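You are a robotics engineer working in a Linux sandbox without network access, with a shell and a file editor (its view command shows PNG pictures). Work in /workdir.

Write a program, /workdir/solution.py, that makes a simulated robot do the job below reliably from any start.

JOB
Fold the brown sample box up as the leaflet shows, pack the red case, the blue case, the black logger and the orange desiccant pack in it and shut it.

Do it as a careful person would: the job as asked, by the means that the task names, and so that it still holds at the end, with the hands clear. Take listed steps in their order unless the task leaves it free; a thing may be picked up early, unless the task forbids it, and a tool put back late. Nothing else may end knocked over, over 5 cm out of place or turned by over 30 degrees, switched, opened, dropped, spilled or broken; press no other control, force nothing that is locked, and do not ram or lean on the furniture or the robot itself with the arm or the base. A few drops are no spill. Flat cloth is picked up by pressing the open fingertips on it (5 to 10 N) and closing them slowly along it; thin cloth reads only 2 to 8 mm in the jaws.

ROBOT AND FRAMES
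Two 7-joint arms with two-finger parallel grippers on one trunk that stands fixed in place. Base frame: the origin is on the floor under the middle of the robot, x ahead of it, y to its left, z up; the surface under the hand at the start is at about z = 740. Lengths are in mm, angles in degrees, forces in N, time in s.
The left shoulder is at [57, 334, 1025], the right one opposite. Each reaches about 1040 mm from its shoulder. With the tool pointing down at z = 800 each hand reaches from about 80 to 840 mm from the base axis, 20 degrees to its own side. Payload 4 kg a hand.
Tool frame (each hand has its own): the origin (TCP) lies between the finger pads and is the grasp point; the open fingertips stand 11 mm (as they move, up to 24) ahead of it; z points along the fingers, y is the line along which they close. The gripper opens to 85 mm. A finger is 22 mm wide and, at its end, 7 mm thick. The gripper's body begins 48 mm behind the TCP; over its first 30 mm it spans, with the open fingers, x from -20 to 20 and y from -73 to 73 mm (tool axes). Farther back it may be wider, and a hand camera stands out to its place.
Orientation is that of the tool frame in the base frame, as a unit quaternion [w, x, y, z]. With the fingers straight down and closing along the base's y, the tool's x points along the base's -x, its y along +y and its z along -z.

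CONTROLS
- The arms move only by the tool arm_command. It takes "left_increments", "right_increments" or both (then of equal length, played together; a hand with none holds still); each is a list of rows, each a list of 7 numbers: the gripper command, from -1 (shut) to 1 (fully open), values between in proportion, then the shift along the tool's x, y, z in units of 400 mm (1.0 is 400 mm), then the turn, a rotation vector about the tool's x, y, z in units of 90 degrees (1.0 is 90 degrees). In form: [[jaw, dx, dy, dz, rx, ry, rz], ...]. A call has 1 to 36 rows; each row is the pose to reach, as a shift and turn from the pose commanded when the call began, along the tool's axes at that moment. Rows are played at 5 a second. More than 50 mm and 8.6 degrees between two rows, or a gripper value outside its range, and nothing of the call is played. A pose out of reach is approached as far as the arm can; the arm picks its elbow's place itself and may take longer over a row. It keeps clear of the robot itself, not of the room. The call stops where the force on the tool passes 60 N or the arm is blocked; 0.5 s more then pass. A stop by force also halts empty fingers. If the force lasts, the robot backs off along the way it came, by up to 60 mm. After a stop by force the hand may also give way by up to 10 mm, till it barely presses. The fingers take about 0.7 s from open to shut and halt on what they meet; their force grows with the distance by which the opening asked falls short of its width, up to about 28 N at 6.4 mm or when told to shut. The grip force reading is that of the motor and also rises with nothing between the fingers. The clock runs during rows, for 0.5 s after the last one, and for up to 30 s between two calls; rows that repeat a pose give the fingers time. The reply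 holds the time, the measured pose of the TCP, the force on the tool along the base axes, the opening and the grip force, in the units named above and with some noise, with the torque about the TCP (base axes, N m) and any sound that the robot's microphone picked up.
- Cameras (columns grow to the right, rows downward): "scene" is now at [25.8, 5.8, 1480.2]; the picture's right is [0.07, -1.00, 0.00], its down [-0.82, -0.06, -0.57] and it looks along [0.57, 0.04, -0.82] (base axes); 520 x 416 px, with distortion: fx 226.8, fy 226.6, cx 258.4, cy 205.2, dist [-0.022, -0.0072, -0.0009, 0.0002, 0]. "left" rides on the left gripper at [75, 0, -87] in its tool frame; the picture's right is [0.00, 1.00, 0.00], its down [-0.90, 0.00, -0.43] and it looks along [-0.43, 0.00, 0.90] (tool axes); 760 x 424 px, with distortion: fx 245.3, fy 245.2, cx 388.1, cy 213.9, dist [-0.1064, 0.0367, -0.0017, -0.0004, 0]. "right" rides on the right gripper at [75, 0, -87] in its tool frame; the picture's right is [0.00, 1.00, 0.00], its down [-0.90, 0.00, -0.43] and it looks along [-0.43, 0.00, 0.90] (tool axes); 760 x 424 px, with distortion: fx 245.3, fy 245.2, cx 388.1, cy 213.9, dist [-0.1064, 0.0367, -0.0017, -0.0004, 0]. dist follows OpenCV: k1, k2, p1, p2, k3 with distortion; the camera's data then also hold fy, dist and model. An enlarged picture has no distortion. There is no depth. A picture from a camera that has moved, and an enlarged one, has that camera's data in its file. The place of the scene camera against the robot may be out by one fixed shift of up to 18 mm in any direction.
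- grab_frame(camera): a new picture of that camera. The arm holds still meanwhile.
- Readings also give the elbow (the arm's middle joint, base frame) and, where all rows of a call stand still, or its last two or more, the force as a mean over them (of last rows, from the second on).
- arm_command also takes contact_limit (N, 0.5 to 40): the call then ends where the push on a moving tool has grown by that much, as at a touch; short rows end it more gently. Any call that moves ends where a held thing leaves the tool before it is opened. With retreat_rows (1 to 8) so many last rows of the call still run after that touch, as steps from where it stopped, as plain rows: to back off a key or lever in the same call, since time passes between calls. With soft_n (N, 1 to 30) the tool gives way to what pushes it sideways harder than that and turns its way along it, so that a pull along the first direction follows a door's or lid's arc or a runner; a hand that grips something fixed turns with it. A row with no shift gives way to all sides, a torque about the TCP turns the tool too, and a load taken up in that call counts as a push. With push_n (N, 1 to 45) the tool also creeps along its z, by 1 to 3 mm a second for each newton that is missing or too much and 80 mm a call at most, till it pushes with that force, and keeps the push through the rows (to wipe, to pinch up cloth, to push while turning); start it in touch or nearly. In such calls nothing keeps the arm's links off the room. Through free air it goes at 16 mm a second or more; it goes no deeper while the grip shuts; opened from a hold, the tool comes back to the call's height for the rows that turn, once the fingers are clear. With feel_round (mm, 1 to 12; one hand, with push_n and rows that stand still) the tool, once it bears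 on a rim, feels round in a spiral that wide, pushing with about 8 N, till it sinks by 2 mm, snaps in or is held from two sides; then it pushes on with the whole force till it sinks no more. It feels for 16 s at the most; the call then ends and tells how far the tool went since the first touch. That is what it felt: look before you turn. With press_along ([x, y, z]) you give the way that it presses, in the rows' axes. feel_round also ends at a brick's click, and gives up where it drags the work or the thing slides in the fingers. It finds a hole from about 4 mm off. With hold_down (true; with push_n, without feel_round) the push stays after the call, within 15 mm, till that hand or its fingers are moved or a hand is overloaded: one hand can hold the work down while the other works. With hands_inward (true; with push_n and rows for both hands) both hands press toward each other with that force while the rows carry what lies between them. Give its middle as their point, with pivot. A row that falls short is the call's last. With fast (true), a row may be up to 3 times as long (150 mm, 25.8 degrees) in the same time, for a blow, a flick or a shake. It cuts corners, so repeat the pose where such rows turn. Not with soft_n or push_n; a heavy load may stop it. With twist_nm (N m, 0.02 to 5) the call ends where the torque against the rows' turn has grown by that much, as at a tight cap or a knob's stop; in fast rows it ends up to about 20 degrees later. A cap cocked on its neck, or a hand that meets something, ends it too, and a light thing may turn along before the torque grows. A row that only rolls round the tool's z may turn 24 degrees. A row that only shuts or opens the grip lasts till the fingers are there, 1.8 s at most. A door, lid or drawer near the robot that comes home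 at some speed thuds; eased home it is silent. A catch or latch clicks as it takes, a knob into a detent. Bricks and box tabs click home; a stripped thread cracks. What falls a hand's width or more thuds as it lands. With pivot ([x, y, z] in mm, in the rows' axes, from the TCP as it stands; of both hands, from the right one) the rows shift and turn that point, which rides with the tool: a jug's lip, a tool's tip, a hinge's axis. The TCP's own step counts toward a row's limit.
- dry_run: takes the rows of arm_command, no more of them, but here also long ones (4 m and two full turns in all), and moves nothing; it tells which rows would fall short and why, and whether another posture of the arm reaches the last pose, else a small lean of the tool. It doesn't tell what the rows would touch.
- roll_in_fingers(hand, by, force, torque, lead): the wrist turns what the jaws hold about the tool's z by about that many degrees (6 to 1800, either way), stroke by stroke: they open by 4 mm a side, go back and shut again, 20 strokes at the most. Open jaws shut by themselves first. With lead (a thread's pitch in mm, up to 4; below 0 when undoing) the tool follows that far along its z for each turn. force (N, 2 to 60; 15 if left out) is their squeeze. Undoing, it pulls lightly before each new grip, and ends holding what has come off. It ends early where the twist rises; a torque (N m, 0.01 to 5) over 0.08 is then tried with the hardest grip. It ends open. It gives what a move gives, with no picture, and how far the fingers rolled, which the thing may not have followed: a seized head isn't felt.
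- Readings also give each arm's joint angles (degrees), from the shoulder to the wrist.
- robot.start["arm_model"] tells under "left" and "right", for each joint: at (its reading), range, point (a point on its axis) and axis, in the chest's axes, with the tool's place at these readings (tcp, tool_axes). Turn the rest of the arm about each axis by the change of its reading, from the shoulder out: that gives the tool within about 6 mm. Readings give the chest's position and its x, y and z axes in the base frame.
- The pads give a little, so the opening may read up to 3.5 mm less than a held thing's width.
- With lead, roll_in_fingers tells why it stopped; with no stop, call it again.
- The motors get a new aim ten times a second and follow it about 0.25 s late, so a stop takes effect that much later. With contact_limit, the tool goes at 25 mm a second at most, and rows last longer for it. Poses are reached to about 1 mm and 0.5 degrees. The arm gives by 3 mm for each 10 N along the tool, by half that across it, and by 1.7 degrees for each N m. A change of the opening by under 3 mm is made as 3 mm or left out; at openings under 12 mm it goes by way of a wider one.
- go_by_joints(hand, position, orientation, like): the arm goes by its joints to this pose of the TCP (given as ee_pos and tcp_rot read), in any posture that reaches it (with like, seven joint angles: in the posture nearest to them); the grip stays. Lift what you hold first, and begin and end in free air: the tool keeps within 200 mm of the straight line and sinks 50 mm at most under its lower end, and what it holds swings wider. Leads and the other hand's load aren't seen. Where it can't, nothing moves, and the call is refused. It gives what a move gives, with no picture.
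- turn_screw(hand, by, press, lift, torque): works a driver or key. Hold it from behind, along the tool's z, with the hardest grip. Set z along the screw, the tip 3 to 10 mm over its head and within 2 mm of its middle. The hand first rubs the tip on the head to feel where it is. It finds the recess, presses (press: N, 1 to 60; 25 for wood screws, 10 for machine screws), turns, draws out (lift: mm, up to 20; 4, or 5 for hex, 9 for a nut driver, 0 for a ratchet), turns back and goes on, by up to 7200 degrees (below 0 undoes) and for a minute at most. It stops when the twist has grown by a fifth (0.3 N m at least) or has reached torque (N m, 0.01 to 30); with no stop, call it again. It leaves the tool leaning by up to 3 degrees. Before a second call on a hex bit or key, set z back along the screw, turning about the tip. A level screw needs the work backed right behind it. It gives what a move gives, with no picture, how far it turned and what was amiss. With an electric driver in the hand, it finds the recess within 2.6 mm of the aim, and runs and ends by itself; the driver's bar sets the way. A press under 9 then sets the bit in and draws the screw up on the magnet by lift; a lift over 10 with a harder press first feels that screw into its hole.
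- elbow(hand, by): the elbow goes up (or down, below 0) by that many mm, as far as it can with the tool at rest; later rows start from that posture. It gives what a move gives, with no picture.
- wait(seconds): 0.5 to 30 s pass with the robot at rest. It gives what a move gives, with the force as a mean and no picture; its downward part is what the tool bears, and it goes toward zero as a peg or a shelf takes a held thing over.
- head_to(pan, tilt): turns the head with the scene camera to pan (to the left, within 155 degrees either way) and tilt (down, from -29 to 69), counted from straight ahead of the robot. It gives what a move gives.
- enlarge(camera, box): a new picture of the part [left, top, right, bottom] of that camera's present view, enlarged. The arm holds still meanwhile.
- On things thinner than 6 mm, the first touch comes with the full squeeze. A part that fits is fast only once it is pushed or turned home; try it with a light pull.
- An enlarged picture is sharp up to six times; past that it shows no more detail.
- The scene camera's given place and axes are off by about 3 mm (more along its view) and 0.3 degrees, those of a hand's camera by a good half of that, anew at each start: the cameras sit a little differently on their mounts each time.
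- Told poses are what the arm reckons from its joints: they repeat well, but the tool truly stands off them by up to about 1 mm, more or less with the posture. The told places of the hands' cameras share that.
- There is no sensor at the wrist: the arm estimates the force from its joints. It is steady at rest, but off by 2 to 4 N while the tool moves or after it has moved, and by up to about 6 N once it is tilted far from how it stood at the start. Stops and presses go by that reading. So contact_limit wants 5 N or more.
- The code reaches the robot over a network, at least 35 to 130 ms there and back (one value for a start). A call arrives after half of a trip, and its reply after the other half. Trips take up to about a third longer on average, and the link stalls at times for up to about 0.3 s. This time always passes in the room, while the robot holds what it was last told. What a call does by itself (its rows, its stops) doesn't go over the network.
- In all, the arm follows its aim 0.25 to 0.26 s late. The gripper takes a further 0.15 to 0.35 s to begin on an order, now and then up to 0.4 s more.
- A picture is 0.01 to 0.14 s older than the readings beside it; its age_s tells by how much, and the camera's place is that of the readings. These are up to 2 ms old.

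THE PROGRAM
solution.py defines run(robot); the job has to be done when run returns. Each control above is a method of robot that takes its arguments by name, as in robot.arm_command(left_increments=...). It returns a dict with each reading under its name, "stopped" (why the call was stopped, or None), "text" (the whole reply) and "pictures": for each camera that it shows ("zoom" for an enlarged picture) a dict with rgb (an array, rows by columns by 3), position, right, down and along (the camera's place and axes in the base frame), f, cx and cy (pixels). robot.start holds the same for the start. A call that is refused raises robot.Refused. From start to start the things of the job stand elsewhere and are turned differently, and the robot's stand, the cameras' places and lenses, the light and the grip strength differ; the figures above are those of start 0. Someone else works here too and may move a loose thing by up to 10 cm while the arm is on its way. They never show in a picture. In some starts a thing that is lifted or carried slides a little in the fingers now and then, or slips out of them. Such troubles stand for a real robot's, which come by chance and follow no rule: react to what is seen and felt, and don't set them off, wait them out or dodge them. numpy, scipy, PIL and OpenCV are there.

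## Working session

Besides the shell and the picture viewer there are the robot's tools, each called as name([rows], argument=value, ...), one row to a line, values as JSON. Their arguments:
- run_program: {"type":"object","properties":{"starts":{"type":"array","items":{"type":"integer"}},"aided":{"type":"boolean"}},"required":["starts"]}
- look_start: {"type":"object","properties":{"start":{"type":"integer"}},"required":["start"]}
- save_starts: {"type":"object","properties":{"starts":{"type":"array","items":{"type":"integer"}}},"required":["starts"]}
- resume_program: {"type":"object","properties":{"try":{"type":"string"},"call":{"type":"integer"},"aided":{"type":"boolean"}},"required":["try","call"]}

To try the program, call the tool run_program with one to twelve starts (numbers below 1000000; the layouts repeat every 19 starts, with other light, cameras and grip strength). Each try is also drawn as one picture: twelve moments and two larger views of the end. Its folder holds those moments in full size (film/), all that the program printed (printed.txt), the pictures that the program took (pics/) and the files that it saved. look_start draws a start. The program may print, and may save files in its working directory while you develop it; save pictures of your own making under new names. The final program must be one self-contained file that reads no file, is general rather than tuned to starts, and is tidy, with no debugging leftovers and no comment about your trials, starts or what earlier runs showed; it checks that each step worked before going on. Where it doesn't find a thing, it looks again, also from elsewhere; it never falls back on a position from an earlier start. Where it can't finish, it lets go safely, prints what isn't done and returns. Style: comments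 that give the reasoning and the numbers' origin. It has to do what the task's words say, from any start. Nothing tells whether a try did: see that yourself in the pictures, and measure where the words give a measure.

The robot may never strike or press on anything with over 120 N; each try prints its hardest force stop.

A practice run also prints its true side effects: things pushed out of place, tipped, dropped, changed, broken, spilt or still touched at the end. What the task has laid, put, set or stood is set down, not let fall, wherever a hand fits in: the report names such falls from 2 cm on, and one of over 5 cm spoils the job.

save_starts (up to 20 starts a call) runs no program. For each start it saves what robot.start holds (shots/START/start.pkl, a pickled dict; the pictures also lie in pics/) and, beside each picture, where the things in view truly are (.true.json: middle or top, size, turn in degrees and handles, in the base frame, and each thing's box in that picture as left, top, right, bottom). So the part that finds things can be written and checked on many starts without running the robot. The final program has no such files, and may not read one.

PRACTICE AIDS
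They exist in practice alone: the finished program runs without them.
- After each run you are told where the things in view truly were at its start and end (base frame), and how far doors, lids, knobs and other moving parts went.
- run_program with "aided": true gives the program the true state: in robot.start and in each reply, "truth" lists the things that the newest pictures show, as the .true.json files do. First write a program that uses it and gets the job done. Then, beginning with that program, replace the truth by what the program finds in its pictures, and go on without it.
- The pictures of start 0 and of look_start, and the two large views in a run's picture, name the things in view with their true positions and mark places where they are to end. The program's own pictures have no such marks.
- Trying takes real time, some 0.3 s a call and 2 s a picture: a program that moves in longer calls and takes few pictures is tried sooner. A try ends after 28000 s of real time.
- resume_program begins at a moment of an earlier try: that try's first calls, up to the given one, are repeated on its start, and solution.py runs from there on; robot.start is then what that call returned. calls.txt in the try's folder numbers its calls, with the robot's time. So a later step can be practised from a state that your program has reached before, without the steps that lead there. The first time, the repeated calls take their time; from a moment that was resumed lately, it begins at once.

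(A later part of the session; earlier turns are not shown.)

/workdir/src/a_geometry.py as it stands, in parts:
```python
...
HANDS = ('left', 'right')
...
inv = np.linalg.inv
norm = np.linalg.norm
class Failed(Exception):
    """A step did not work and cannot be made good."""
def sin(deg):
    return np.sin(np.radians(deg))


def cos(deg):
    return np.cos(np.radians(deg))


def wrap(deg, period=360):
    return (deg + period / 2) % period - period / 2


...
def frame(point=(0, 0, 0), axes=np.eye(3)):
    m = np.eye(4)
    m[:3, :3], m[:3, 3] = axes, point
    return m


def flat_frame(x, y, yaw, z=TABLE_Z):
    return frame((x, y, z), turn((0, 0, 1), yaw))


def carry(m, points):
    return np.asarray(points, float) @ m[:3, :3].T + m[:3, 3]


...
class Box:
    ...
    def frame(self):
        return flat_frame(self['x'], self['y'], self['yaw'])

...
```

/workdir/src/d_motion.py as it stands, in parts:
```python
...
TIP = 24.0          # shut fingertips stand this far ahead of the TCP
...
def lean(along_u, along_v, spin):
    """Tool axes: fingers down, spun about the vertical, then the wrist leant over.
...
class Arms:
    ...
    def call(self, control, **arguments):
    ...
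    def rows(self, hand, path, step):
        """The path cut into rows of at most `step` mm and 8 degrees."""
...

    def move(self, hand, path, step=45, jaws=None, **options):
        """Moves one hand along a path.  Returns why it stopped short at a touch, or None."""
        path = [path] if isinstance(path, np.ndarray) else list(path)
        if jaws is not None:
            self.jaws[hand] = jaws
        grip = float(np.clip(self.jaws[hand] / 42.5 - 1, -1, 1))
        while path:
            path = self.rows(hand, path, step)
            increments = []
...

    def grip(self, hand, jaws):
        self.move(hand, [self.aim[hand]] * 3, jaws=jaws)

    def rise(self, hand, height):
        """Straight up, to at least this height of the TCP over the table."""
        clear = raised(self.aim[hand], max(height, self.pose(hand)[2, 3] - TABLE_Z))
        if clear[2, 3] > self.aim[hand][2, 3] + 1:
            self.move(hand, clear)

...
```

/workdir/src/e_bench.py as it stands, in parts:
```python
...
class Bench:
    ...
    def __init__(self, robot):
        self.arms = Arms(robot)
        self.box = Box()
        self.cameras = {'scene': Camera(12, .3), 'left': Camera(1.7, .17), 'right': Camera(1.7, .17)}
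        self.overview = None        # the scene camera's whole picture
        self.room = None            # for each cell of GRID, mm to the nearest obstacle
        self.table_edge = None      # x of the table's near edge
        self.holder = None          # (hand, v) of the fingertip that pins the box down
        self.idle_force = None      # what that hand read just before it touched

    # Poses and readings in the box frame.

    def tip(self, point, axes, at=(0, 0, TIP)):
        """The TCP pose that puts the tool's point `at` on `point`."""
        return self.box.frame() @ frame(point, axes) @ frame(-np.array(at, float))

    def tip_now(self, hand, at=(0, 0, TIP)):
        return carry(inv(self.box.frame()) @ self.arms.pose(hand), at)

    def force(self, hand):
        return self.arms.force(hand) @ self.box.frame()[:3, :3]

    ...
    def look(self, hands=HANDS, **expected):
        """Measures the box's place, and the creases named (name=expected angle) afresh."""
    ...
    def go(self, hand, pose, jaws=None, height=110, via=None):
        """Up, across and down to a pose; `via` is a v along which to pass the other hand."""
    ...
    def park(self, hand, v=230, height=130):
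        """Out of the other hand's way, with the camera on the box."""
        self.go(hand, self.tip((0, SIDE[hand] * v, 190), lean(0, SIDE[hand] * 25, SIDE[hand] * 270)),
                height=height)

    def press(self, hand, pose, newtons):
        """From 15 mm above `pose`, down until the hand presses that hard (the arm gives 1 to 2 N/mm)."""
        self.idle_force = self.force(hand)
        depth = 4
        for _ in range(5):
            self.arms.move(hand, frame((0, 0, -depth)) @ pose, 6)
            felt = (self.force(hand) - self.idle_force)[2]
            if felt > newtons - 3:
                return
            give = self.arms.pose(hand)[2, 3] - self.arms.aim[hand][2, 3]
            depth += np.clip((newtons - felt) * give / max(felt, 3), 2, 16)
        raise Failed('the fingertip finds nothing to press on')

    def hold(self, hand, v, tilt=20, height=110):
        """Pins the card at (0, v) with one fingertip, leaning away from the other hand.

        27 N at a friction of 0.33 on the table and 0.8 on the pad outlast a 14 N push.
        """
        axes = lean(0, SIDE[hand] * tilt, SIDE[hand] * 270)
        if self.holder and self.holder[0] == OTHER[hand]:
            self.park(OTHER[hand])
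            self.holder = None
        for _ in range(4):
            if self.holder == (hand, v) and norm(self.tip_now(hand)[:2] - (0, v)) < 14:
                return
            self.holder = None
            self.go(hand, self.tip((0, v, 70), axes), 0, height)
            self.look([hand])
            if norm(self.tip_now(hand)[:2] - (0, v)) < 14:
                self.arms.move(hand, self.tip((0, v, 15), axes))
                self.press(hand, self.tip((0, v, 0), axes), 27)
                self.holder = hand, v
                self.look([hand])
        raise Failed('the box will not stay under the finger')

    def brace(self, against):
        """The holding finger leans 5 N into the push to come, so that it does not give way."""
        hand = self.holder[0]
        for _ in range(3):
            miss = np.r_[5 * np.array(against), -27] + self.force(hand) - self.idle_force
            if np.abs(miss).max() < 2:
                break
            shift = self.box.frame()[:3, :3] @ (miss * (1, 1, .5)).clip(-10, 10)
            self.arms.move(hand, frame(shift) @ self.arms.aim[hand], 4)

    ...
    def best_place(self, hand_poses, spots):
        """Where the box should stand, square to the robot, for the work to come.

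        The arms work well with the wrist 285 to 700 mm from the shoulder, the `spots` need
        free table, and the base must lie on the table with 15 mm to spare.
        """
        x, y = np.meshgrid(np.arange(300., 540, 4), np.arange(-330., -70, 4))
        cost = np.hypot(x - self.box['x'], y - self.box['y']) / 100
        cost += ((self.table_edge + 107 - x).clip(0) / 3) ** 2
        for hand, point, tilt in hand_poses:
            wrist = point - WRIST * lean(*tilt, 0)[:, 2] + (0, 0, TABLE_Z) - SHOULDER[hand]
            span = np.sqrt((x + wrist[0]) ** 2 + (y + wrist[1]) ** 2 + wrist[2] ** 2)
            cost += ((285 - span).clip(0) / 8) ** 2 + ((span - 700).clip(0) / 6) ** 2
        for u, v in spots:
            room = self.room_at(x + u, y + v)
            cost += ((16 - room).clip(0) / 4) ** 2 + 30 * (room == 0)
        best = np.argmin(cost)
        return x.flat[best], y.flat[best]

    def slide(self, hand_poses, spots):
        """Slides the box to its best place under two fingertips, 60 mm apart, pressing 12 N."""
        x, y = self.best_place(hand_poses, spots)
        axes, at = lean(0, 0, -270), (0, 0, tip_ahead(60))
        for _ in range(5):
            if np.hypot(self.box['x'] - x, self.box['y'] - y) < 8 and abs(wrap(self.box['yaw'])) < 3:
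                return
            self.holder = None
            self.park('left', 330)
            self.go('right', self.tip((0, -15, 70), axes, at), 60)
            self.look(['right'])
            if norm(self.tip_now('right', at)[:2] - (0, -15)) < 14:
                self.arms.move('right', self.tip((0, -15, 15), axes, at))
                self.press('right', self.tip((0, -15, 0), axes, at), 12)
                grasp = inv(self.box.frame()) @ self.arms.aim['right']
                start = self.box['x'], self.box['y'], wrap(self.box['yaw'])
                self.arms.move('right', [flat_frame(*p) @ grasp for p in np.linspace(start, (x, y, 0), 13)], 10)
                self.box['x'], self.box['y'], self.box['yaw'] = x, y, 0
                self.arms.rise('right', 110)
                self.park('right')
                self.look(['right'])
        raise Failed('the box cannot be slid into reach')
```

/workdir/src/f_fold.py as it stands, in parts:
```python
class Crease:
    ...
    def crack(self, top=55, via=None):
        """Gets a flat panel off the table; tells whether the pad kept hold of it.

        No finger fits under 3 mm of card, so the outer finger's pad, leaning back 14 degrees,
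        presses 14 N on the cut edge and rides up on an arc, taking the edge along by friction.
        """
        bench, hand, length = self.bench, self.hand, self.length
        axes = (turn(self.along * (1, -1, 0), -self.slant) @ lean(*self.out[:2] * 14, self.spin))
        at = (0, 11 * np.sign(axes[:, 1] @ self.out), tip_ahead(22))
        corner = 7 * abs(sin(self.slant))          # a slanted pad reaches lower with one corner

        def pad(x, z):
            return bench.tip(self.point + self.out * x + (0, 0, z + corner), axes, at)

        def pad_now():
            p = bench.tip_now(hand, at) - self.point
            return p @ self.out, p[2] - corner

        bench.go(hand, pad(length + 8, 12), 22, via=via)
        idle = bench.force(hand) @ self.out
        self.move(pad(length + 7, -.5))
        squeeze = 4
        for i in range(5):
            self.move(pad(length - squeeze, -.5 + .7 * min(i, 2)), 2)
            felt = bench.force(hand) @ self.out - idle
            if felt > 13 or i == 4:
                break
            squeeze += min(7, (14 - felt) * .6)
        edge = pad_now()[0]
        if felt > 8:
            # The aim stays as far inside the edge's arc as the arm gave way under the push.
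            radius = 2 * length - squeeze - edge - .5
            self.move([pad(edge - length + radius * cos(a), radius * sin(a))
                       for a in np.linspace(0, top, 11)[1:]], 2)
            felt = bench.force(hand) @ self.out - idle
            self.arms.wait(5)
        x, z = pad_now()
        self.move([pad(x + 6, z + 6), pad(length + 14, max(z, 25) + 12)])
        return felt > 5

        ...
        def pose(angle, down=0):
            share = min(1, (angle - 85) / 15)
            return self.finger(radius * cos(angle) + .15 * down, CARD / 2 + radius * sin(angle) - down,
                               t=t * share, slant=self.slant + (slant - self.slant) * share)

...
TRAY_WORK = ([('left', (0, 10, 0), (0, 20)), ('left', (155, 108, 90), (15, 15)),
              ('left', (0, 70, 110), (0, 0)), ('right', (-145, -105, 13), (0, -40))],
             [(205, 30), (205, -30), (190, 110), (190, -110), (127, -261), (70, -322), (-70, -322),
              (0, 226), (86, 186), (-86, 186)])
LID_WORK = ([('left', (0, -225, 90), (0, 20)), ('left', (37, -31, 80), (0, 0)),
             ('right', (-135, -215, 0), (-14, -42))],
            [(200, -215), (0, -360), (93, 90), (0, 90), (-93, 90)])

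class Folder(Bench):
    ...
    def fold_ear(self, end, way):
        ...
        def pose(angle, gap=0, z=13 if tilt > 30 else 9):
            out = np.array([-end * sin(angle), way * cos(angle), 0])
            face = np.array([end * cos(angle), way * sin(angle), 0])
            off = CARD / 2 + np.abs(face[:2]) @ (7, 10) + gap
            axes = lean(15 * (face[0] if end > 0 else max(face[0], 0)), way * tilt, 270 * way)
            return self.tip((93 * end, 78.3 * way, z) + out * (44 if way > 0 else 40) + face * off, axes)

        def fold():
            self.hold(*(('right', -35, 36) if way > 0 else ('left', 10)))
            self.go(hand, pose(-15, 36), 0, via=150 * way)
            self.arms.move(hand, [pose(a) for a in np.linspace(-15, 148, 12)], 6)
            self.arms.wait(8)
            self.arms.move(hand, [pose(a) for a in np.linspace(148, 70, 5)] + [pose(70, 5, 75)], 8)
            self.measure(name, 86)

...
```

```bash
        """Whether it was last seen inside the box, clear of where the wings and the flap come down."""
        length, width = GOODS[name][:2]
        corners = [(*corner, 0) for corner in rect(-length / 2, length / 2, -width / 2, width / 2)]
        u, v, _ = carry(inv(self.box.frame()) @ flat_frame(*self.seen[name]), corners).T
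        return np.abs(u).max() < 80 and v.min() > -68 and v.max() < 62

    def pack(self, name):
        _, width, height, slot = GOODS[name]
        for _ in range(3):
            self.locate(name)
            if not self.sight(name):
                continue
            if 255 < norm(self.seen[name][:2] - SHOULDER['left'][:2]) < 700:
                break
            self.bring_near(name)
            self.park('left', -10)
        else:
            raise Failed(f'the {name} cannot be reached')
        self.take(name, lean(0, 0, wrap(self.seen[name][2] - 135, 180) + 135), width)
        # Fingertips 68 mm up carry a thing just over the 52 mm walls.
        at = (0, 0, tip_ahead(width))
        self.bear([raised(self.arms.aim['left'], 68 + at[2])])
        self.look([])
        self.bear([self.tip((*slot, z), lean(0, 0, 180), at) for z in (68, 32)])
        # If it has slid in the fingers, it may come down on its neighbour: try farther from that.
        for shift in (4, 4, None):
            if self.lower(34) < TABLE_Z + CARD + height - 2:
                break
            if shift is None:
                raise Failed(f'the {name} does not go down into its place')
            slot = slot[0] + np.sign(slot[0]) * shift, slot[1]
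            self.bear([raised(self.arms.aim['left'], 32 + at[2]), self.tip((*slot, 32), lean(0, 0, 180), at)])
        self.release()
        self.seen[name] = (*carry(self.box.frame(), (*slot, 0))[:2], self.box['yaw'])
        if not self.sight(name):
            self.locate(name)

    def recover(self):
        if self.carried:
            self.lower(80)
            self.release()
        super().recover()

    def pack_all(self):
        for name in GOODS:
            self.locate(name)
        # Those in easy reach go first, which makes room to bring the others nearer.
        for name in sorted(GOODS, key=lambda n: abs(norm(self.seen[n][:2] - SHOULDER['left'][:2]) - 480)):
            self.until(f'packing the {name}', lambda: self.is_packed(name), lambda: self.pack(name), 5)


def steps(job):
    """The job in the leaflet's order, each step with its name."""
    box = job.box
    yield 'find the blank', job.survey
    yield 'slide the blank into reach', lambda: job.slide(*TRAY_WORK)
    for end in END:
        yield f'fold the {END[end]} side up', lambda: job.fold_side(end)
    for way in (-1, 1):
        for end in (1, -1):
            yield 'fold the ears in', lambda: job.fold_ear(end, way)
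    yield 'raise the front wall', lambda: job.until(
        'raising the front wall', lambda: box['front wall'] > 30, job.raise_front)
    yield 'roll the inner wall in and lock it', lambda: job.until(
        'locking the front wall', job.front_locked, job.lock_front)
    yield 'slide the tray into reach', lambda: job.slide(*LID_WORK)
    yield 'raise the back wall', lambda: job.until(
        'raising the back wall', lambda: box['back wall'] > 15, job.raise_back)
    yield 'fold the flap', lambda: job.until('folding the flap', lambda: box['flap'] > 43, job.fold_flap)
    for end in (1, -1):
        yield f'fold the {END[end]} wing', lambda: job.fold_wing(end)
    yield 'let the lid up', job.release_lid
    yield 'pack the goods', job.pack_all
    yield 'shut the lid', lambda: job.until('shutting the lid', lambda: box['lid'] > 84, job.shut, 1)


E
cat > dev.py <<'E'
import sys,pickle,base64,zlib,time
np.set_printoptions(suppress=True,precision=1,linewidth=250)
LOG=open('log.txt','w');TR={};FRESH=set();NC=[RESUME_CALL];PICS=[];LOOKS=[];JOB=[None]
def log(*a): print(*a,file=LOG,flush=True)
NAMES={'lid flap':'flap','left lid wing':'far wing','right lid wing':'near wing','orange desiccant pack':'orange pack','':'box'}
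def tname(n):
    n=n.replace('brown sample box','').strip()
    return NAMES.get(n,n.replace('left','far').replace('right','near'))
def ab(k): return ''.join(w[0] for w in k.split()) if ' ' in k else k
_call=Arms.call
def call(s,control,**k):
    NC[0]+=1
    r=_call(s,control,**k)
    if control in('grab_frame','enlarge'): PICS.append(NC[0])
    if control!='arm_command' and control!='wait': pass
    LAST.clear()
    for t in r.get('truth') or []: TR[tname(t['name'])]=t;FRESH.add(tname(t['name']));LAST.add(tname(t['name']))
    if control in('arm_command','go_by_joints'):
        extra=[l for l in r['text'].split('\n') if not l.startswith(('left_','right_','clock','chest','head pan','left joints','right joints','stops so far'))]
        if extra: log('   !',NC[0],str(extra)[:260])
    return r
LAST=set();Arms.call=call
def where():
    f=sys._getframe(2);o=[]
    while f and len(o)<2:
        if f.f_code.co_name not in('move','<lambda>','grip','rise'): o.append(f'{f.f_code.co_name}:{f.f_lineno}')
        f=f.f_back
    return '<'.join(o)
_move=Arms.move
def move(s,hand,*a,**k):
    try: return _move(s,hand,*a,**k)
    finally:
        j=JOB[0];e=j.box.frame()[:3,:3].T@(s.pose(hand)[:3,3]-s.aim[hand][:3,3]);o=OTHER[hand]
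        log(f"{NC[0]} {where()} {hand[0].upper()}{j.tip_now(hand)} e{e} F{j.force(hand)} w{s.opening(hand):.0f}"+(f" hF{j.force(o).round()}" if j.holder and j.holder[0]==o else '')+' | '+' '.join(f"{ab(k)}={TR[k]['now']:.0f}" for k in sorted(LAST) if abs(TR[k].get('now',0))>1.5))
Arms.move=move
def truepose():
    b=TR['box'];yaw=wrap(b['yaw']+180);p=np.array(b['centre'][:2])
    if b['tilt']>2: p=p+np.array([-sin(yaw),cos(yaw)])*81.5*(1-cos(b['tilt']))
    return np.r_[p,yaw]
def report(j,tag):
    b=j.box;o=f"{NC[0]} {tag} at {np.array([b['x'],b['y'],wrap(b['yaw'])])}"
    if 'box' in FRESH: o+=f" ERR{np.array([b['x'],b['y'],wrap(b['yaw'])])-truepose()}"
    q=getattr(b,'quality',None)
    if q:o+=f" n{q[0]} r{q[1]:.2f}"
    for k in list(PANELS)[1:]:
        t=TR[k]['now'] if k in FRESH else None
        if abs(b[k])>2 or (t and abs(t)>2): o+=f" {ab(k)}={b[k]:.0f}"+('' if t is None else f"/{t:.0f}"+('*' if abs(t-b[k])>6 else ''))
    log(o)
_look=Bench.look
def look(s,*a,**k):
    FRESH.clear();n=len(PICS);before=dict(s.box.values);t0=time.process_time();w=where()
    try: _look(s,*a,**k)
    finally:
        report(s,f'LOOK {w} {time.process_time()-t0:.1f}s')
        LOOKS.append(dict(call=NC[0],where=w,args=a,expected=k,pics=list(range(n,len(PICS))),before=before,after=dict(s.box.values),lid_down=s.box.lid_down,truth={k:TR[k] for k in FRESH},cams={k:(dict(c.values),c.green) for k,c in s.cameras.items()}))
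        pickle.dump(LOOKS,open('looks.pkl','wb'))
Bench.look=look
_find=find_thing
def find_thing(view,name,*a):
    r=_find(view,name,*a);t=TR.get(name) if name in LAST else None
    log(f"{NC[0]} FIND {name} {np.array(r) if r else None}"+(f" true {t['centre']} {t['yaw']} tilt {t['tilt']}" if t else ''));return r
def state(j):
    d={k:v for k,v in j.__dict__.items() if k not in('arms','box','cameras','overview')}
    if j.room is not None: d['room']=np.uint8(j.room.clip(0,40).round())
    return dict(d=d,box=dict(j.box.values),lid_down=j.box.lid_down,cams={k:(dict(c.values),c.green) for k,c in j.cameras.items()},aim=dict(j.arms.aim),jaws=dict(j.arms.jaws),
      ov=j.overview and {k:getattr(j.overview,k) for k in('focal','centre','told','shape')},call=NC[0])
def run(robot):
    j=JOB[0]=Packer(robot);S={}
    if STATE:
        s=pickle.loads(zlib.decompress(base64.b64decode(STATE)));j.__dict__.update(s['d']);j.room=np.float32(j.room);j.box.values.update(s['box']);j.box.lid_down=s['lid_down']
        for k,(v,g) in s['cams'].items(): j.cameras[k].values.update(v);j.cameras[k].green=g
        j.arms.aim,j.arms.jaws=s['aim'],s['jaws'];j.overview=View.__new__(View);j.overview.__dict__.update(s['ov']);j.overview.camera=j.cameras['scene']
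    try:
        for i,(name,step) in enumerate(steps(j)):
            if i<FIRST: continue
            S[i]=state(j);pickle.dump(S,open('states.pkl','wb'))
            if i>=STOP: break
            log('=====',i,name,'call',NC[0],'t',j.arms.state.get('clock'));step();report(j,'DONE')
            if i==0: log('edge',j.table_edge,'places',j.best_place(*TRAY_WORK),j.best_place(*LID_WORK),{k:np.array(list(c.values.values())) for k,c in j.cameras.items()});cv2.imwrite('room.png',np.uint8(j.room.clip(0,60)*4))
        print('finished',NC[0])
    except Failed as e:
        log('FAILED',e);print('FAILED',i,name,e,NC[0])
E
cd .. && cat > mk.py <<'E'
# usage: mk.py [stop] [run-dir first]   builds the development solution.py
import sys,glob,pickle,zlib,base64
src=''.join(open(f).read() for f in sorted(glob.glob('src/[a-g]_*.py')))
a=sys.argv[1:];stop=int(a[0]) if a else 99;state='';first=0;call=0
if len(a)>1:
    d=glob.glob(f'runs/{a[1]}*')[0];first=int(a[2]);s=pickle.load(open(d+'/states.pkl','rb'))[first];call=s['call']
    state=base64.b64encode(zlib.compress(pickle.dumps(s))).decode();print('resume',d[5:],'call',call)
open('solution.py','w').write(src+f'STOP={stop};FIRST={first};RESUME_CALL={call};STATE={state!r}\n'+open('src/dev.py').read())
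compile(open('solution.py').read(),'s','exec')
E
cat > lg.sh <<'E'
#!/bin/bash
# lg.sh run-prefix [pattern]
r=$(ls -d runs/$1* | tail -1); grep -E "${2:-=====|LOOK|FAILED|!|FIND|edge|DONE}" $r/log.txt | sed -E 's/\[ +/[/g; s/ +/ /g' | cut -c1-${3:-230}
E
chmod +x lg.sh; python3 mk.py 10; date
```

```text
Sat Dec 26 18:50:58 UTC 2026
```

run_program(starts=[15], aided=true)

```text
start 15: the program ran to its end; ended at 174 s after 111 calls; force stops 0; side effects: box is still touched; picture: runs/036_start15/film.png
truly, at the start (base frame, mm): brown sample box middle [358.0, -205.0, 741.0], turned 172.0 degrees; red case middle [588.0, 73.0, 755.0], turned 97.0 degrees; brown sample box inside top [358.0, -206.0, 743.0], turned 172.0 degrees; blue case middle [516.0, 68.0, 755.0], turned 90.0 degrees; black logger middle [445.0, 63.0, 754.0], turned 96.0 degrees; orange desiccant pack middle [373.0, 59.0, 755.0], turned 92.0 degrees; leaflet middle [656.0, -283.0, 873.0], turned -104.0 degrees; brown sample box left side middle [473.0, -221.0, 741.0], turned to 0.0 degrees (shut 90.0, open 0.0); brown sample box left front ear middle [487.0, -114.0, 741.0], turned to -0.0 degrees (shut 90.0, open 0.0); goods board middle [480.0, 66.0, 743.0], turned 94.0 degrees; manifold y valve middle [532.0, 329.0, 785.0], turned 90.0 degrees; brown sample box left back ear middle [458.0, -325.0, 741.0], turned to 0.0 degrees (shut 90.0, open 0.0); brown sample box front wall middle [373.0, -100.0, 741.0], turned to -0.0 degrees (shut 90.0, open 0.0); manifold y valve middle [632.0, 329.0, 785.0], turned 90.0 degrees; brown sample box wall top middle [376.0, -73.0, 741.0], turned to -0.0 degrees (shut 90.0, open 0.0); brown sample box inner wall middle [380.0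, -46.0, 741.0], turned to -0.0 degrees (shut 90.0, open 0.0)
truly, at the end (base frame, mm): brown sample box middle [328.0, -269.0, 741.0], turned 177.0 degrees; brown sample box inside top [328.0, -271.0, 743.0], turned 177.0 degrees; black logger middle [445.0, 63.0, 754.0], turned 96.0 degrees; brown sample box right side middle [212.0, -264.0, 742.0], turned to 0.1 degrees (shut 90.0, open 0.0); brown sample box back wall middle [322.0, -375.0, 741.0], turned to 0.1 degrees (shut 90.0, open 0.0); brown sample box right back ear middle [207.0, -369.0, 742.0], turned to 0.3 degrees (shut 90.0, open 0.0); brown sample box left side middle [443.0, -275.0, 742.0], turned to 0.5 degrees (shut 90.0, open 0.0); brown sample box front wall middle [333.0, -164.0, 742.0], turned to 0.1 degrees (shut 90.0, open 0.0); brown sample box right front ear middle [218.0, -156.0, 742.0], turned to -0.0 degrees (shut 90.0, open 0.0); brown sample box left back ear middle [438.0, -380.0, 742.0], turned to 0.5 degrees (shut 90.0, open 0.0); brown sample box left front ear middle [449.0, -168.0, 742.0], turned to -0.0 degrees (shut 90.0, open 0.0); brown sample box inner wall middle [336.0, -110.0, 742.0], turned to 0.0 degrees (shut 90.0, open 0.0); brown sample box lid middle [317.0, -475.0, 742.0], turned to -0.1 degrees (shut 90.0, open 0.0); brown sample box right lid wing middle [212.0, -473.0, 742.0], turned to 0.0 degrees (shut 90.0, open 0.0); brown sample box lid flap middle [312.0, -571.0, 741.0], turned to 0.0 degrees (shut 90.0, open 0.0); leaflet middle [656.0, -283.0, 873.0], turned -104.0 degrees
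truly, parts that move: brown sample box left side turns from 90 (shut) to 0 (open) degrees: 0 at the start, 0 to 0.5 on the way, 0.5 at the end; brown sample box left front ear turns from 90 (shut) to 0 (open) degrees: -0 at the start, -0 to -0 on the way, -0 at the end; brown sample box left back ear turns from 90 (shut) to 0 (open) degrees: 0 at the start, 0 to 0.5 on the way, 0.5 at the end; brown sample box front wall turns from 90 (shut) to 0 (open) degrees: -0 at the start, -0 to 0.2 on the way, 0.1 at the end; brown sample box wall top turns from 90 (shut) to 0 (open) degrees: -0 at the start, -0 to -0 on the way, 0 at the end; brown sample box inner wall turns from 90 (shut) to 0 (open) degrees: -0 at the start, -0 to -0 on the way, 0 at the end; brown sample box back wall turns from 90 (shut) to 0 (open) degrees: -0 at the start, -0 to 0.1 on the way, 0.1 at the end; brown sample box lid flap turns from 90 (shut) to 0 (open) degrees: 0 at the start, 0 to 0 on the way, 0 at the end
FAILED 2 fold the near side up folding the near side did not work 111
```

```bash
cd /workdir; ./lg.sh 036 . | head -75
```

```text
===== 0 find the blank call 0 t 0.0
1 let_go:750<clear_view:630 L[522.8 148.3 246.2] e[0. 0. -0.1] F[-0.1 0. 0. ] w85 | 
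2 let_go:750<clear_view:630 R[508.6 -191.7 230.4] e[0. 0. 0.] F[-0.2 0.2 -0.3] w85 | 
9 go:695<calibrate:662 L[35.3 100.6 226.1] e[0.1 0.3 -0.1] F[0.1 0.7 -0.5] w0 | 
11 go:695<calibrate:662 R[89.1 -209. 225.8] e[-0.5 -0.7 -0.4] F[1.1 -0.2 -0.7] w0 | 
15 go:695<calibrate:662 L[35. 100.5 226.7] e[-0. 0.1 0.5] F[0.7 -0.5 -0.3] w0 | 
17 go:695<calibrate:662 R[89.3 -208.7 226.2] e[-0.2 -0.4 0. ] F[1.2 0.1 1.4] w0 | 
19 DONE at [358.2 -205.6 -8. ] ERR[0.2 -0.6 0. ] n683 r0.33
edge 200.0 places (np.float64(332.0), np.float64(-270.0)) (np.float64(312.0), np.float64(-194.0)) {'scene': array([5.5, 7.6, 5.5, 0. , -0.3, 0.1]), 'left': array([-0.9, -0.5, -1.5, 0.1, -0. , 0.1]), 'right': array([-0.7, -0.8, 0.2
===== 1 slide the blank into reach call 19 t 59.3
20 go:695<park:699 L[-0.3 329.8 190.6] e[-0.3 -0.2 0.6] F[-0.2 -0.9 0.4] w0 | 
21 go:695<slide:782 R[-0.3 -15.2 64.6] e[-0.4 -0.2 -0.3] F[1.1 -0.5 0.5] w61 | 
23 LOOK slide:783<run:1420 0.1s at [357.9 -205.4 -8. ] ERR[-0.1 -0.4 -0. ] n275 r0.39
24 slide:785<run:1420 R[-0.4 -15.8 9.7] e[-0.4 -0.8 -0.2] F[1.8 0.6 0.8] w61 | 
25 press:707<slide:786 R[0.3 -15.5 -3. ] e[0.3 -0.5 6.1] F[0.1 -0.9 18.6] w61 | 
26 slide:789<run:1420 R[-12. -80.7 -5.5] e[2.4 1.7 3.6] F[1.1 5.2 10.1] w62 | 
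 ! 27 ['stopped in row 3 (right hand): the held thing left the tool; the commanded pose is now the measured one']
28 slide:791<run:1420 R[0.1 -15.2 85.6] e[0.1 -0.2 -0.4] F[1.6 0. -0.9] w59 | 
29 go:689<park:699 R[0.1 -14.9 106.2] e[0.1 0.1 0.2] F[0.6 0.3 -0.4] w59 | 
30 go:695<park:699 R[-0.4 -229.8 189.9] e[-0.5 0.2 -0.1] F[1.2 0.7 0.5] w59 | 
32 LOOK slide:793<run:1420 0.1s at [338.2 -258.6 -4. ] ERR[0.2 -0.6 0. ] n291 r0.38
33 go:695<park:699 L[-0.4 329.7 190.8] e[-0.3 -0.2 0.7] F[0.2 -0.3 -0.7] w0 | 
34 go:695<slide:782 R[-0.1 -14.8 65. ] e[-0.1 0.2 0.1] F[1.7 0.1 0.4] w59 | 
36 LOOK slide:783<run:1420 0.1s at [338.1 -258.5 -4. ] ERR[0.1 -0.5 -0. ] n203 r0.28
37 slide:785<run:1420 R[0.1 -15.4 10.2] e[0.1 -0.4 0.3] F[2.3 0.6 0.2] w59 | 
38 press:707<slide:786 R[0.5 -15. -2.9] e[0.5 0. 6.2] F[-0.2 -1. 16.2] w61 | 
39 slide:789<run:1420 R[-1. -24. -3.2] e[2.9 2.8 5.9] F[3.4 7.2 14.7] w61 | 
 ! 40 ['stopped in row 3 (right hand): the held thing left the tool; the commanded pose is now the measured one']
41 slide:791<run:1420 R[-0.1 -15.5 86.1] e[-0.1 -0.4 0.1] F[1.2 0.4 -0.4] w60 | 
42 go:689<park:699 R[-0.1 -15.1 106.3] e[-0.1 0. 0.3] F[1.3 1.6 -3.2] w60 | 
43 go:695<park:699 R[0. -229.9 190.6] e[0. 0.1 0.6] F[1. 0.8 0.2] w60 | 
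45 LOOK slide:793<run:1420 0.1s at [336. -265.4 -3. ] ERR[-0. -0.4 0. ] n281 r0.40
45 DONE at [336. -265.4 -3. ] ERR[-0. -0.4 0. ] n281 r0.40
===== 2 fold the near side up call 45 t 93.2
46 go:695<hold:728 R[-0.6 -10. 69.5] e[-0.4 0.1 -0.5] F[-1.1 1.1 0.2] w0 | 
48 LOOK hold:729<fold:937 0.1s at [335.9 -265.5 -3.1] ERR[-0.1 -0.5 -0.1] n195 r0.26
49 hold:731<fold:937 R[0.2 -9.8 14.7] e[0.3 0.3 -0.3] F[0.2 0.1 0.8] w0 | 
50 press:707<hold:732 R[0.7 -9.9 5.6] e[0.7 0.2 9.6] F[-0.9 0.2 30.3] w0 | 
52 LOOK hold:734<fold:937 0.1s at [336. -265.5 -3.1] ERR[0. -0.5 -0.1] n170 r0.18
53 brace:745<fold:938 R[0.5 -9.9 5.6] e[6.4 0.1 8.4] F[8. 4.9 26.8] w0 | 
54 brace:745<fold:938 R[0.5 -9.9 5.6] e[3.5 -4.5 8.9] F[0.8 -8.3 26.9] w0 | 
55 brace:745<fold:938 R[-1.4 -10.8 5.9] e[5.9 2.6 9.5] F[9.5 6.9 27.8] w0 | 
56 go:695<crack:845 L[-137.8 -6.1 15.5] e[-0.7 -1. 1.8] F[-0.3 -0.4 0.9] w22 hF[9. 6. 28.] | 
57 crack:847<fold:940 L[-137. -5.6 3.2] e[-1. -0.5 2. ] F[-0.9 0.4 1.8] w22 hF[9. 6. 28.] | 
58 crack:850<fold:940 L[-125.6 -5.4 3.4] e[-0.6 -0.3 2.2] F[-1.5 0.2 0. ] w22 hF[8. 6. 27.] | 
59 crack:850<fold:940 L[-119.1 -5.4 3.1] e[-1. -0.3 1.2] F[-0.5 0.9 -0.9] w22 hF[8. 5. 28.] | 
60 crack:850<fold:940 L[-111.6 -5.1 3.9] e[-0.6 -0. 1.3] F[0.2 0.5 -1.3] w22 hF[8. 5. 28.] | 
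61 crack:850<fold:940 L[-105.2 -5.4 4.7] e[-1.1 -0.3 2.1] F[0.5 -0.2 -0.2] w22 hF[8. 5. 27.] | 
62 crack:850<fold:940 L[-97.3 -4.8 4.4] e[-0.2 0.3 1.8] F[0.3 -0.4 0.4] w22 hF[8. 5. 28.] | 
63 crack:864<fold:940 L[-143.5 -5.4 40.7] e[-0.5 -0.3 2. ] F[0.3 -0.3 -0.4] w22 hF[7. 5. 28.] | 
66 LOOK measure:928<fold:941 0.4s at [333.3 -267.3 -3.2] ERR[0.3 -1.3 -0.2] n104 r0.24 ns=2/0
67 brace:745<fold:938 R[0.3 -9.7 5.8] e[2.9 -2.9 9.7] F[1.5 -6.5 28.9] w0 | 
68 brace:745<fold:938 R[-1.5 -11.3 6.1] e[4.7 1.9 9.3] F[8.5 6.9 26.1] w0 | 
69 brace:745<fold:938 R[-1.5 -11.2 5.8] e[1.6 -4.4 10.1] F[-0. -8.2 31.4] w0 | 
70 go:689<crack:845 L[-141.1 -3.5 88. ] e[-0.7 -0.2 2. ] F[0.1 -0.8 -0.8] w22 hF[0. -8. 32.] | 
71 go:695<crack:845 L[-137.9 -5.5 15.5] e[-0.8 -0.5 1.8] F[-0.6 -1. -0.7] w22 hF[0. -7. 31.] | 
72 crack:847<fold:940 L[-137.4 -5.5 3.1] e[-1.3 -0.4 1.9] F[-0.6 -1.1 0.9] w22 hF[1. -7. 31.] | 
73 crack:850<fold:940 L[-125.6 -5.7 3. ] e[-0.5 -0.6 1.8] F[-2.3 -0.2 1.3] w22 hF[1. -7. 32.] | 
74 crack:850<fold:940 L[-118.9 -5.2 3.1] e[-0.8 -0.1 1.2] F[-0.9 -1. -0.3] w22 hF[1. -7. 31.] | 
75 crack:850<fold:940 L[-111.8 -5.1 3.9] e[-0.7 -0. 1.3] F[-0.5 -0.9 -0.8] w22 hF[1. -7. 32.] | 
76 crack:850<fold:940 L[-105.3 -5.5 3.9] e[-1.3 -0.5 1.3] F[0.2 -0.6 -0.8] w22 hF[1. -7. 32.] | 
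77 crack:850<fold:940 L[-97.8 -6.2 3.6] e[-0.7 -1.2 1. ] F[0.1 -0.1 0.3] w22 hF[1. -7. 32.] | 
78 crack:864<fold:940 L[-143.6 -5.8 40.2] e[-0.5 -0.8 1.5] F[0.7 -0.8 0.2] w22 hF[1. -6. 32.] | 
81 LOOK measure:928<fold:941 0.3s at [332. -267.8 -3.1] ERR[-0. -0.8 -0.1] n99 r0.22 ns=3/0
82 brace:745<fold:938 R[-1.5 -10.7 6. ] e[4.5 1.7 8.2] F[9.4 6.8 24.3] w0 | 
83 brace:745<fold:938 R[-1.5 -10.6 5.7] e[0.4 -4.6 9.9] F[-1. -9.6 31.3] w0 | 
84 brace:745<fold:938 R[-4.4 -13.9 6. ] e[3.6 1.5 8.2] F[6.4 4.4 24.3] w0 | 
85 go:689<crack:845 L[-142. -4.7 87.8] e[-0.3 -0.3 1.8] F[0.2 0.2 -0.4] w22 hF[7. 4. 24.] | 
86 go:695<crack:845 L[-137.9 -6.4 15.6] e[-0.8 -1.3 1.9] F[0.5 -0.3 0.4] w22 hF[7. 4. 24.] | 
87 crack:847<fold:940 L[-136.6 -5.3 3. ] e[-0.5 -0.2 1.8] F[-0.9 -1.8 1.3] w22 hF[6. 4. 24.] | 
88 crack:850<fold:940 L[-125.7 -5.2 2.9] e[-0.7 -0.2 1.7] F[-2.2 -1.1 2. ] w22 hF[6. 4. 25.] | 
89 crack:850<fold:940 L[-119.1 -5.3 3.1] e[-0.8 -0.3 1.2] F[-0.2 0.1 0.5] w22 hF[6. 4. 24.] | 
90 crack:850<fold:940 L[-111.8 -5.6 3.8] e[-0.5 -0.5 1.2] F[-0.4 0.1 0.2] w22 hF[6. 4. 24.] | 
91 crack:850<fold:940 L[-105.1 -5.4 4.6] e[-0.8 -0.3 2. ] F[-0.7 -1.6 -0.1] w22 hF[6. 4. 25.] | 
92 crack:850<fold:940 L[-97.8 -5.4 3.8] e[-0.5 -0.3 1.2] F[0.4 -0.6 -0.2] w22 hF[6. 4. 24.] | 
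```

```bash
cd /workdir/src && python3 - <<'E'
import re
def sub(f,a,b,n=1):
    s=open(f).read();assert a in s,(f,a);open(f,'w').write(s.replace(a,b) if n==0 else s.replace(a,b,n))
def between(f,a,b,new):
    s=open(f).read();i=s.index(a);j=s.index(b,i) if b else len(s);open(f,'w').write(s[:i]+new+s[j:])
between('d_motion.py','    def move(self, hand','    def grip(','''    def increments(self, hand, rows):
        """As many of the rows as one call takes, in the form that it takes them."""
        grip = float(np.clip(self.jaws[hand] / 42.5 - 1, -1, 1))
        increments = []
        for row in rows[:36]:
            change = inv(self.aim[hand]) @ row
            twist = Rotation.from_matrix(change[:3, :3]).as_rotvec(degrees=True)
            if norm(twist) > 165:        # beyond half a turn a rotation vector flips
                break
            increments.append([grip, *(change[:3, 3] / 400).tolist(), *(twist / 90).tolist()])
        return increments

    def play(self, rows, **options):
        """One call, with rows for one hand or both.  Tells why it stopped, or None."""
        increments = {hand: self.increments(hand, rows[hand]) for hand in rows}
        reply = self.call('arm_command', **{hand + '_increments': increments[hand] for hand in rows}, **options)
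        for hand in rows:
            short = reply['stopped'] or 'commanded pose is now the measured' in reply['text']
            self.aim[hand] = self.pose(hand) if short else rows[hand][len(increments[hand]) - 1]
        return reply['stopped']

    def move(self, hand, path, step=45, jaws=None, **options):
        """Moves one hand along a path.  With a contact_limit, tells whether it met something."""
        path = [path] if isinstance(path, np.ndarray) else list(path)
        if jaws is not None:
            self.jaws[hand] = jaws
        while path:
            path = self.rows(hand, path, step)
            n = len(self.increments(hand, path))
            played, path = path[:n], path[n:]
            stopped = self.play({hand: played}, **options)
            gaps = [norm((row - self.aim[hand])[:3, 3]) for row in played]
            if stopped and 'left the tool' in stopped:
                # Card coming free of the fingers also ends a call; go on from the nearest row.
                path = played[int(np.argmin(gaps)):] + path
            elif stopped and 'contact_limit' in options:
                return True
            elif stopped:
                raise Failed(f'the {hand} hand was stopped: {stopped}')
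            elif not path and gaps[-1] > 12:
                raise Failed(f'the {hand} hand cannot reach its aim')
        return False

''')
between('e_bench.py','    def press(self','    def hold(','''    def press(self, hand, pose, newtons):
        """From 15 mm above `pose`, down until the hand presses that hard (the arm gives 1 to 3 N/mm)."""
        self.arms.move(hand, frame((0, 0, 15)) @ pose)
        self.idle_force = self.force(hand)
        depth = newtons / 3 - 5
        for _ in range(5):
            self.arms.move(hand, frame((0, 0, -depth)) @ pose, 6)
            felt = (self.force(hand) - self.idle_force)[2]
            self.softness = np.clip((self.arms.pose(hand) - self.arms.aim[hand])[2, 3] / max(felt, 3), .25, 1)
            if felt > newtons - 3:
                return
            depth += np.clip((newtons - felt) * self.softness, 2, 16)
        raise Failed('the fingertip finds nothing to press on')

''')
sub('e_bench.py',"                self.arms.move(hand, self.tip((0, v, 15), axes))\n","")
sub('e_bench.py',"        self.idle_force = None      # what that hand read just before it touched\n","        self.idle_force = None      # what that hand read just before it touched\n        self.softness = None        # and how far it gave way, in mm for each N\n")
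sub('e_bench.py',"(miss * (1, 1, .5)).clip(-10, 10)","(miss * self.softness * (1, 1, .7)).clip(-10, 10)")
sub('e_bench.py',"if np.abs(miss).max() < 2:","if np.abs(miss).max() < 2.5:")
sub('e_bench.py',"        cost += ((self.table_edge + 107 - x).clip(0) / 3) ** 2\n","        cost += ((self.table_edge + 107 - x).clip(0) / 3) ** 2 + ((420 - x).clip(0) / 40) ** 2\n")
between('e_bench.py','    def slide(self',None,'''    def slide(self, hand_poses, spots):
        """Slides the box to its best place under one fingertip of each hand, 200 mm apart."""
        box = self.box
        x, y = self.best_place(hand_poses, spots)
        places = {'left': (0, 10, 0), 'right': (0, -190, 0)}
        axes = {'left': lean(0, 22, 270), 'right': lean(10, -20, -270)}

        def finger(hand, at, z=0):
            return frame(carry(at, places[hand]) + (0, 0, z), axes[hand]) @ frame((0, 0, -TIP))

        for _ in range(5):
            if np.hypot(box['x'] - x, box['y'] - y) < 10 and abs(wrap(box['yaw'])) < 3:
                return
            self.holder = None
            for hand in reversed(HANDS):
                self.go(hand, finger(hand, box.frame(), 70), 0)
            self.look()
            if all(norm(self.tip_now(hand)[:2] - places[hand][:2]) < 14 for hand in HANDS):
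                for hand in HANDS:
                    self.press(hand, finger(hand, box.frame()), 11)
                start = np.array([box['x'], box['y'], wrap(box['yaw'])])
                route = np.linspace(start, (x, y, 0), int(norm((start - (x, y, 0)) * (1, 1, 3)) / 12) + 3)
                depths = {hand: (self.arms.aim[hand] - finger(hand, box.frame()))[2, 3] for hand in HANDS}
                self.arms.play({hand: [finger(hand, flat_frame(*p), depths[hand]) for p in route]
                                for hand in HANDS})
                box['x'], box['y'], box['yaw'] = x, y, 0
                for hand in HANDS:
                    self.arms.rise(hand, 110)
                for hand in HANDS:
                    self.park(hand)
                self.look()
        raise Failed('the box cannot be slid into reach')


''')
between('f_fold.py','        corner = 7 * abs','        edge = pad_now()[0]','''
        def pad(x, z):
            return bench.tip(self.point + self.out * x + (0, 0, z + ground), axes, at)

        def pad_now():
            p = bench.tip_now(hand, at) - self.point
            return p @ self.out, p[2] - ground

        # Only 1.3 mm of the pad overlap the edge, so the table's height is felt, not trusted.
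        ground = 1.7 + 7 * abs(sin(self.slant))
        bench.go(hand, pad(length + 8, 10), 22, via=via)
        idle, sag = bench.force(hand) @ self.out, pad_now()[1] - 10
        self.move(pad(length + 7, -3.5 - sag), 4)
        ground += max(pad_now()[1], -1) - sag
        squeeze = 3
        for i in range(6):
            self.move(pad(length - squeeze, -1.8 + .5 * min(i, 2)), 2)
            felt = bench.force(hand) @ self.out - idle
            if felt > 13 or i == 5:
                break
            give = pad_now()[0] - length + squeeze
            squeeze += np.clip((14.5 - felt) * max(give, 1) / max(felt, 3), 1.5, 6)
''')
sub('f_fold.py',"radius * cos(a), radius * sin(a))\n","radius * cos(a), radius * sin(a) - 1.2)\n")
sub('f_fold.py',"""[(205, 30), (205, -30), (190, 110), (190, -110), (127, -261), (70, -322), (-70, -322),
              (0, 226), (86, 186), (-86, 186)])""","""[(184, 30), (184, -30), (172, 130), (172, -130), (127, -261), (70, -322), (-70, -322),
              (0, 222), (86, 186), (-86, 186)])""")
sub('f_fold.py',"[(200, -215), (0, -360)","[(172, -185), (172, -245), (0, -360)")
sub('f_fold.py',"self.go(hand, pose(-15, 36), 0, via=150 * way)","self.go(hand, pose(-25, 12), 0, via=150 * way)")
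sub('f_fold.py',"np.linspace(-15, 148, 12)","np.linspace(-25, 148, 13)")
sub('f_fold.py',"('right', (-145, -105, 13), (0, -40))","('right', (-132, -105, 13), (0, -40))")
sub('e_bench.py',"((16 - room).clip(0) / 4)","((14 - room).clip(0) / 4)")
E
cat > /workdir/ed.py <<'E'
import os
os.chdir('/workdir/src')
def sub(f,a,b,n=1):
    s=open(f).read();assert a in s,(f,a);open(f,'w').write(s.replace(a,b) if n==0 else s.replace(a,b,n))
def between(f,a,b,new):
    s=open(f).read();i=s.index(a);j=s.index(b,i) if b else len(s);open(f,'w').write(s[:i]+new+s[j:])
E
cd ..; python3 mk.py 10
```

```text
(no output)
```

run_program(starts=[15], aided=true)

```text
start 15: the program ran to its end; ended at 153 s after 116 calls; force stops 0; side effects: none; picture: runs/037_start15/film.png
truly, at the start (base frame, mm): brown sample box middle [358.0, -205.0, 741.0], turned 172.0 degrees; red case middle [588.0, 73.0, 755.0], turned 97.0 degrees; brown sample box inside top [358.0, -206.0, 743.0], turned 172.0 degrees; blue case middle [516.0, 68.0, 755.0], turned 90.0 degrees; black logger middle [445.0, 63.0, 754.0], turned 96.0 degrees; orange desiccant pack middle [373.0, 59.0, 755.0], turned 92.0 degrees; leaflet middle [656.0, -283.0, 873.0], turned -104.0 degrees; brown sample box left side middle [473.0, -221.0, 741.0], turned to 0.0 degrees (shut 90.0, open 0.0); brown sample box left front ear middle [487.0, -114.0, 741.0], turned to -0.0 degrees (shut 90.0, open 0.0); goods board middle [480.0, 66.0, 743.0], turned 94.0 degrees; manifold y valve middle [532.0, 329.0, 785.0], turned 90.0 degrees; brown sample box left back ear middle [458.0, -325.0, 741.0], turned to 0.0 degrees (shut 90.0, open 0.0); brown sample box front wall middle [373.0, -100.0, 741.0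], turned to -0.0 degrees (shut 90.0, open 0.0); manifold y valve middle [632.0, 329.0, 785.0], turned 90.0 degrees; brown sample box wall top middle [376.0, -73.0, 741.0], turned to -0.0 degrees (shut 90.0, open 0.0); brown sample box inner wall middle [380.0, -46.0, 741.0], turned to -0.0 degrees (shut 90.0, open 0.0)
truly, at the end (base frame, mm): brown sample box middle [365.0, -242.0, 742.0], turned 177.0 degrees; red case middle [588.0, 73.0, 755.0], turned 97.0 degrees; brown sample box inside top [365.0, -243.0, 743.0], turned 177.0 degrees; blue case middle [516.0, 68.0, 755.0], turned 90.0 degrees; black logger middle [445.0, 63.0, 754.0], turned 96.0 degrees; orange desiccant pack middle [373.0, 59.0, 755.0], turned 92.0 degrees; brown sample box lid middle [354.0, -448.0, 741.0], turned to 0.0 degrees (shut 90.0, open 0.0); brown sample box lid flap middle [349.0, -544.0, 742.0], turned to 0.2 degrees (shut 90.0, open 0.0); brown sample box inner wall middle [373.0, -82.0, 742.0], turned to 0.0 degrees (shut 90.0, open 0.0); brown sample box wall top middle [372.0, -109.0, 742.0], turned to 0.0 degrees (shut 90.0, open 0.0); brown sample box left lid wing middle [459.0, -456.0, 742.0], turned to 0.3 degrees (shut 90.0, open 0.0); brown sample box right lid wing middle [249.0, -445.0, 742.0], turned to 0.2 degrees (shut 90.0, open 0.0); brown sample box front wall middle [370.0, -136.0, 742.0], turned to 0.0 degrees (shut 90.0, open 0.0); brown sample box back wall middle [359.0, -347.0, 742.0], turned to -0.0 degrees (shut 90.0, open 0.0); goods board middle [480.0, 66.0, 743.0], turned 94.0 degrees; brown sample box right front ear middle [255.0, -128.0, 742.0], turned to 0.0 degrees (shut 90.0, open 0.0)
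truly, parts that move: brown sample box left side turns from 90 (shut) to 0 (open) degrees: 0 at the start, 0 to 0.2 on the way, 0.2 at the end; brown sample box left front ear turns from 90 (shut) to 0 (open) degrees: -0 at the start, -0 to -0 on the way, -0 at the end; brown sample box left back ear turns from 90 (shut) to 0 (open) degrees: 0 at the start, 0 to 0.2 on the way, 0.2 at the end; brown sample box front wall turns from 90 (shut) to 0 (open) degrees: -0 at the start, -0 to -0 on the way, 0 at the end; brown sample box wall top turns from 90 (shut) to 0 (open) degrees: -0 at the start, -0 to -0 on the way, 0 at the end; brown sample box inner wall turns from 90 (shut) to 0 (open) degrees: -0 at the start, -0 to -0 on the way, 0 at the end; brown sample box back wall turns from 90 (shut) to 0 (open) degrees: -0 at the start, -0 to -0 on the way, -0 at the end; brown sample box lid flap turns from 90 (shut) to 0 (open) degrees: 0 at the start, 0 to 0.3 on the way, 0.2 at the end
FAILED 1 slide the blank into reach the box cannot be slid into reach 116
```

```bash
cd /workdir && ./lg.sh 037 'edge|LOOK|press|!' | head -24
```

```text
edge 200.0 places (np.float64(356.0), np.float64(-242.0)) (np.float64(344.0), np.float64(-166.0)) {'scene': array([5.9, 7.9, 5.2, 0.1, -0.3, 0.1]), 'left': array([-0.7, -0.5, -1.4, 0.1, -0. , 0.1]), 'right': array([-0.7, -0.8, 0.5
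24 LOOK slide:802<run:1446 0.1s at [358.3 -205.4 -8. ] ERR[0.3 -0.4 0. ] n334 r0.43
25 press:717<slide:805 L[0.2 9.9 15.7] e[0.2 -0.2 0.7] F[0.1 -0.7 -0.4] w0 | 
26 press:721<slide:805 L[0.7 10. 6.7] e[0.7 -0. 5.4] F[-1.2 1.5 6.7] w0 | 
27 press:721<slide:805 L[0.7 9.8 6.5] e[0.7 -0.2 8.2] F[-2.7 3.6 12.2] w0 | 
28 press:717<slide:805 R[0.3 -190.5 15.2] e[0.3 -0.5 0.2] F[1.3 0.2 2.3] w0 | 
29 press:721<slide:805 R[0.5 -190.6 6.2] e[0.4 -0.6 4.9] F[-1. -0.3 13.7] w0 | 
39 LOOK slide:816<run:1446 0.1s at [361.8 -235.6 -4.5] ERR[-0.2 -0.6 -0.5] n522 r0.44
44 LOOK slide:802<run:1446 0.1s at [362.1 -235.1 -4.6] ERR[0.1 -0.1 -0.6] n360 r0.43
45 press:717<slide:805 L[0.7 10.3 15.6] e[0.7 0.3 0.5] F[-0.2 0.3 -0.2] w0 | 
46 press:721<slide:805 L[0.6 8.8 6.4] e[0.6 -1.1 5. ] F[-2.1 1.2 8.2] w0 | 
47 press:717<slide:805 R[0.6 -190.4 15.3] e[0.6 -0.3 0.3] F[-0.4 -0.5 1.2] w0 | 
48 press:721<slide:805 R[1. -190.8 6.2] e[0.9 -0.7 4.9] F[0.1 1.7 12. ] w0 | 
58 LOOK slide:816<run:1446 0.2s at [363.2 -241.2 -3.2] ERR[0.2 -1.2 -0.2] n521 r0.47
63 LOOK slide:802<run:1446 0.1s at [363.2 -240.8 -3.2] ERR[0.2 -0.8 -0.2] n362 r0.40
64 press:717<slide:805 L[0.9 9.6 14.9] e[1. -0.3 -0.2] F[0.2 0.1 0.4] w0 | 
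65 press:721<slide:805 L[0.4 9.2 6.4] e[0.5 -0.7 5. ] F[-1.8 2.1 8.9] w0 | 
66 press:717<slide:805 R[0.6 -190.8 15.3] e[0.6 -0.8 0.3] F[1. 0.6 2.6] w0 | 
67 press:721<slide:805 R[0.8 -190.9 6.2] e[0.8 -0.8 4.9] F[1. -0.4 11.9] w0 | 
77 LOOK slide:816<run:1446 0.1s at [364.4 -242. -3.1] ERR[0.4 -1. -0.1] n522 r0.45
82 LOOK slide:802<run:1446 0.1s at [364.4 -241.8 -3.2] ERR[0.4 -0.8 -0.2] n363 r0.44
83 press:717<slide:805 L[0.1 9.3 15.3] e[0.2 -0.6 0.2] F[1.2 -0.7 0.3] w0 | 
84 press:721<slide:805 L[0.5 9. 6.6] e[0.6 -0.8 5.2] F[-0.6 2.6 8.9] w0 | 
85 press:717<slide:805 R[0.6 -190.9 15.1] e[0.5 -0.8 0.1] F[-0.3 0.5 1.3] w0 | 
```

```bash
cd /workdir && python3 - <<'E'
import cv2,numpy as np
r=cv2.imread('runs/037_start15/room.png',0)
for y in(-100,-200,-300,-372,-450,-500):
    c=int((y+760)/4);print(y,120+4*np.argmax(r[:,c]==0))
cv2.imwrite('v/a.png',cv2.resize(r[::-1,::-1],None,fx=2,fy=2))
E
```

```text
-100 604
-200 584
-300 556
-372 540
-450 520
-500 568
```

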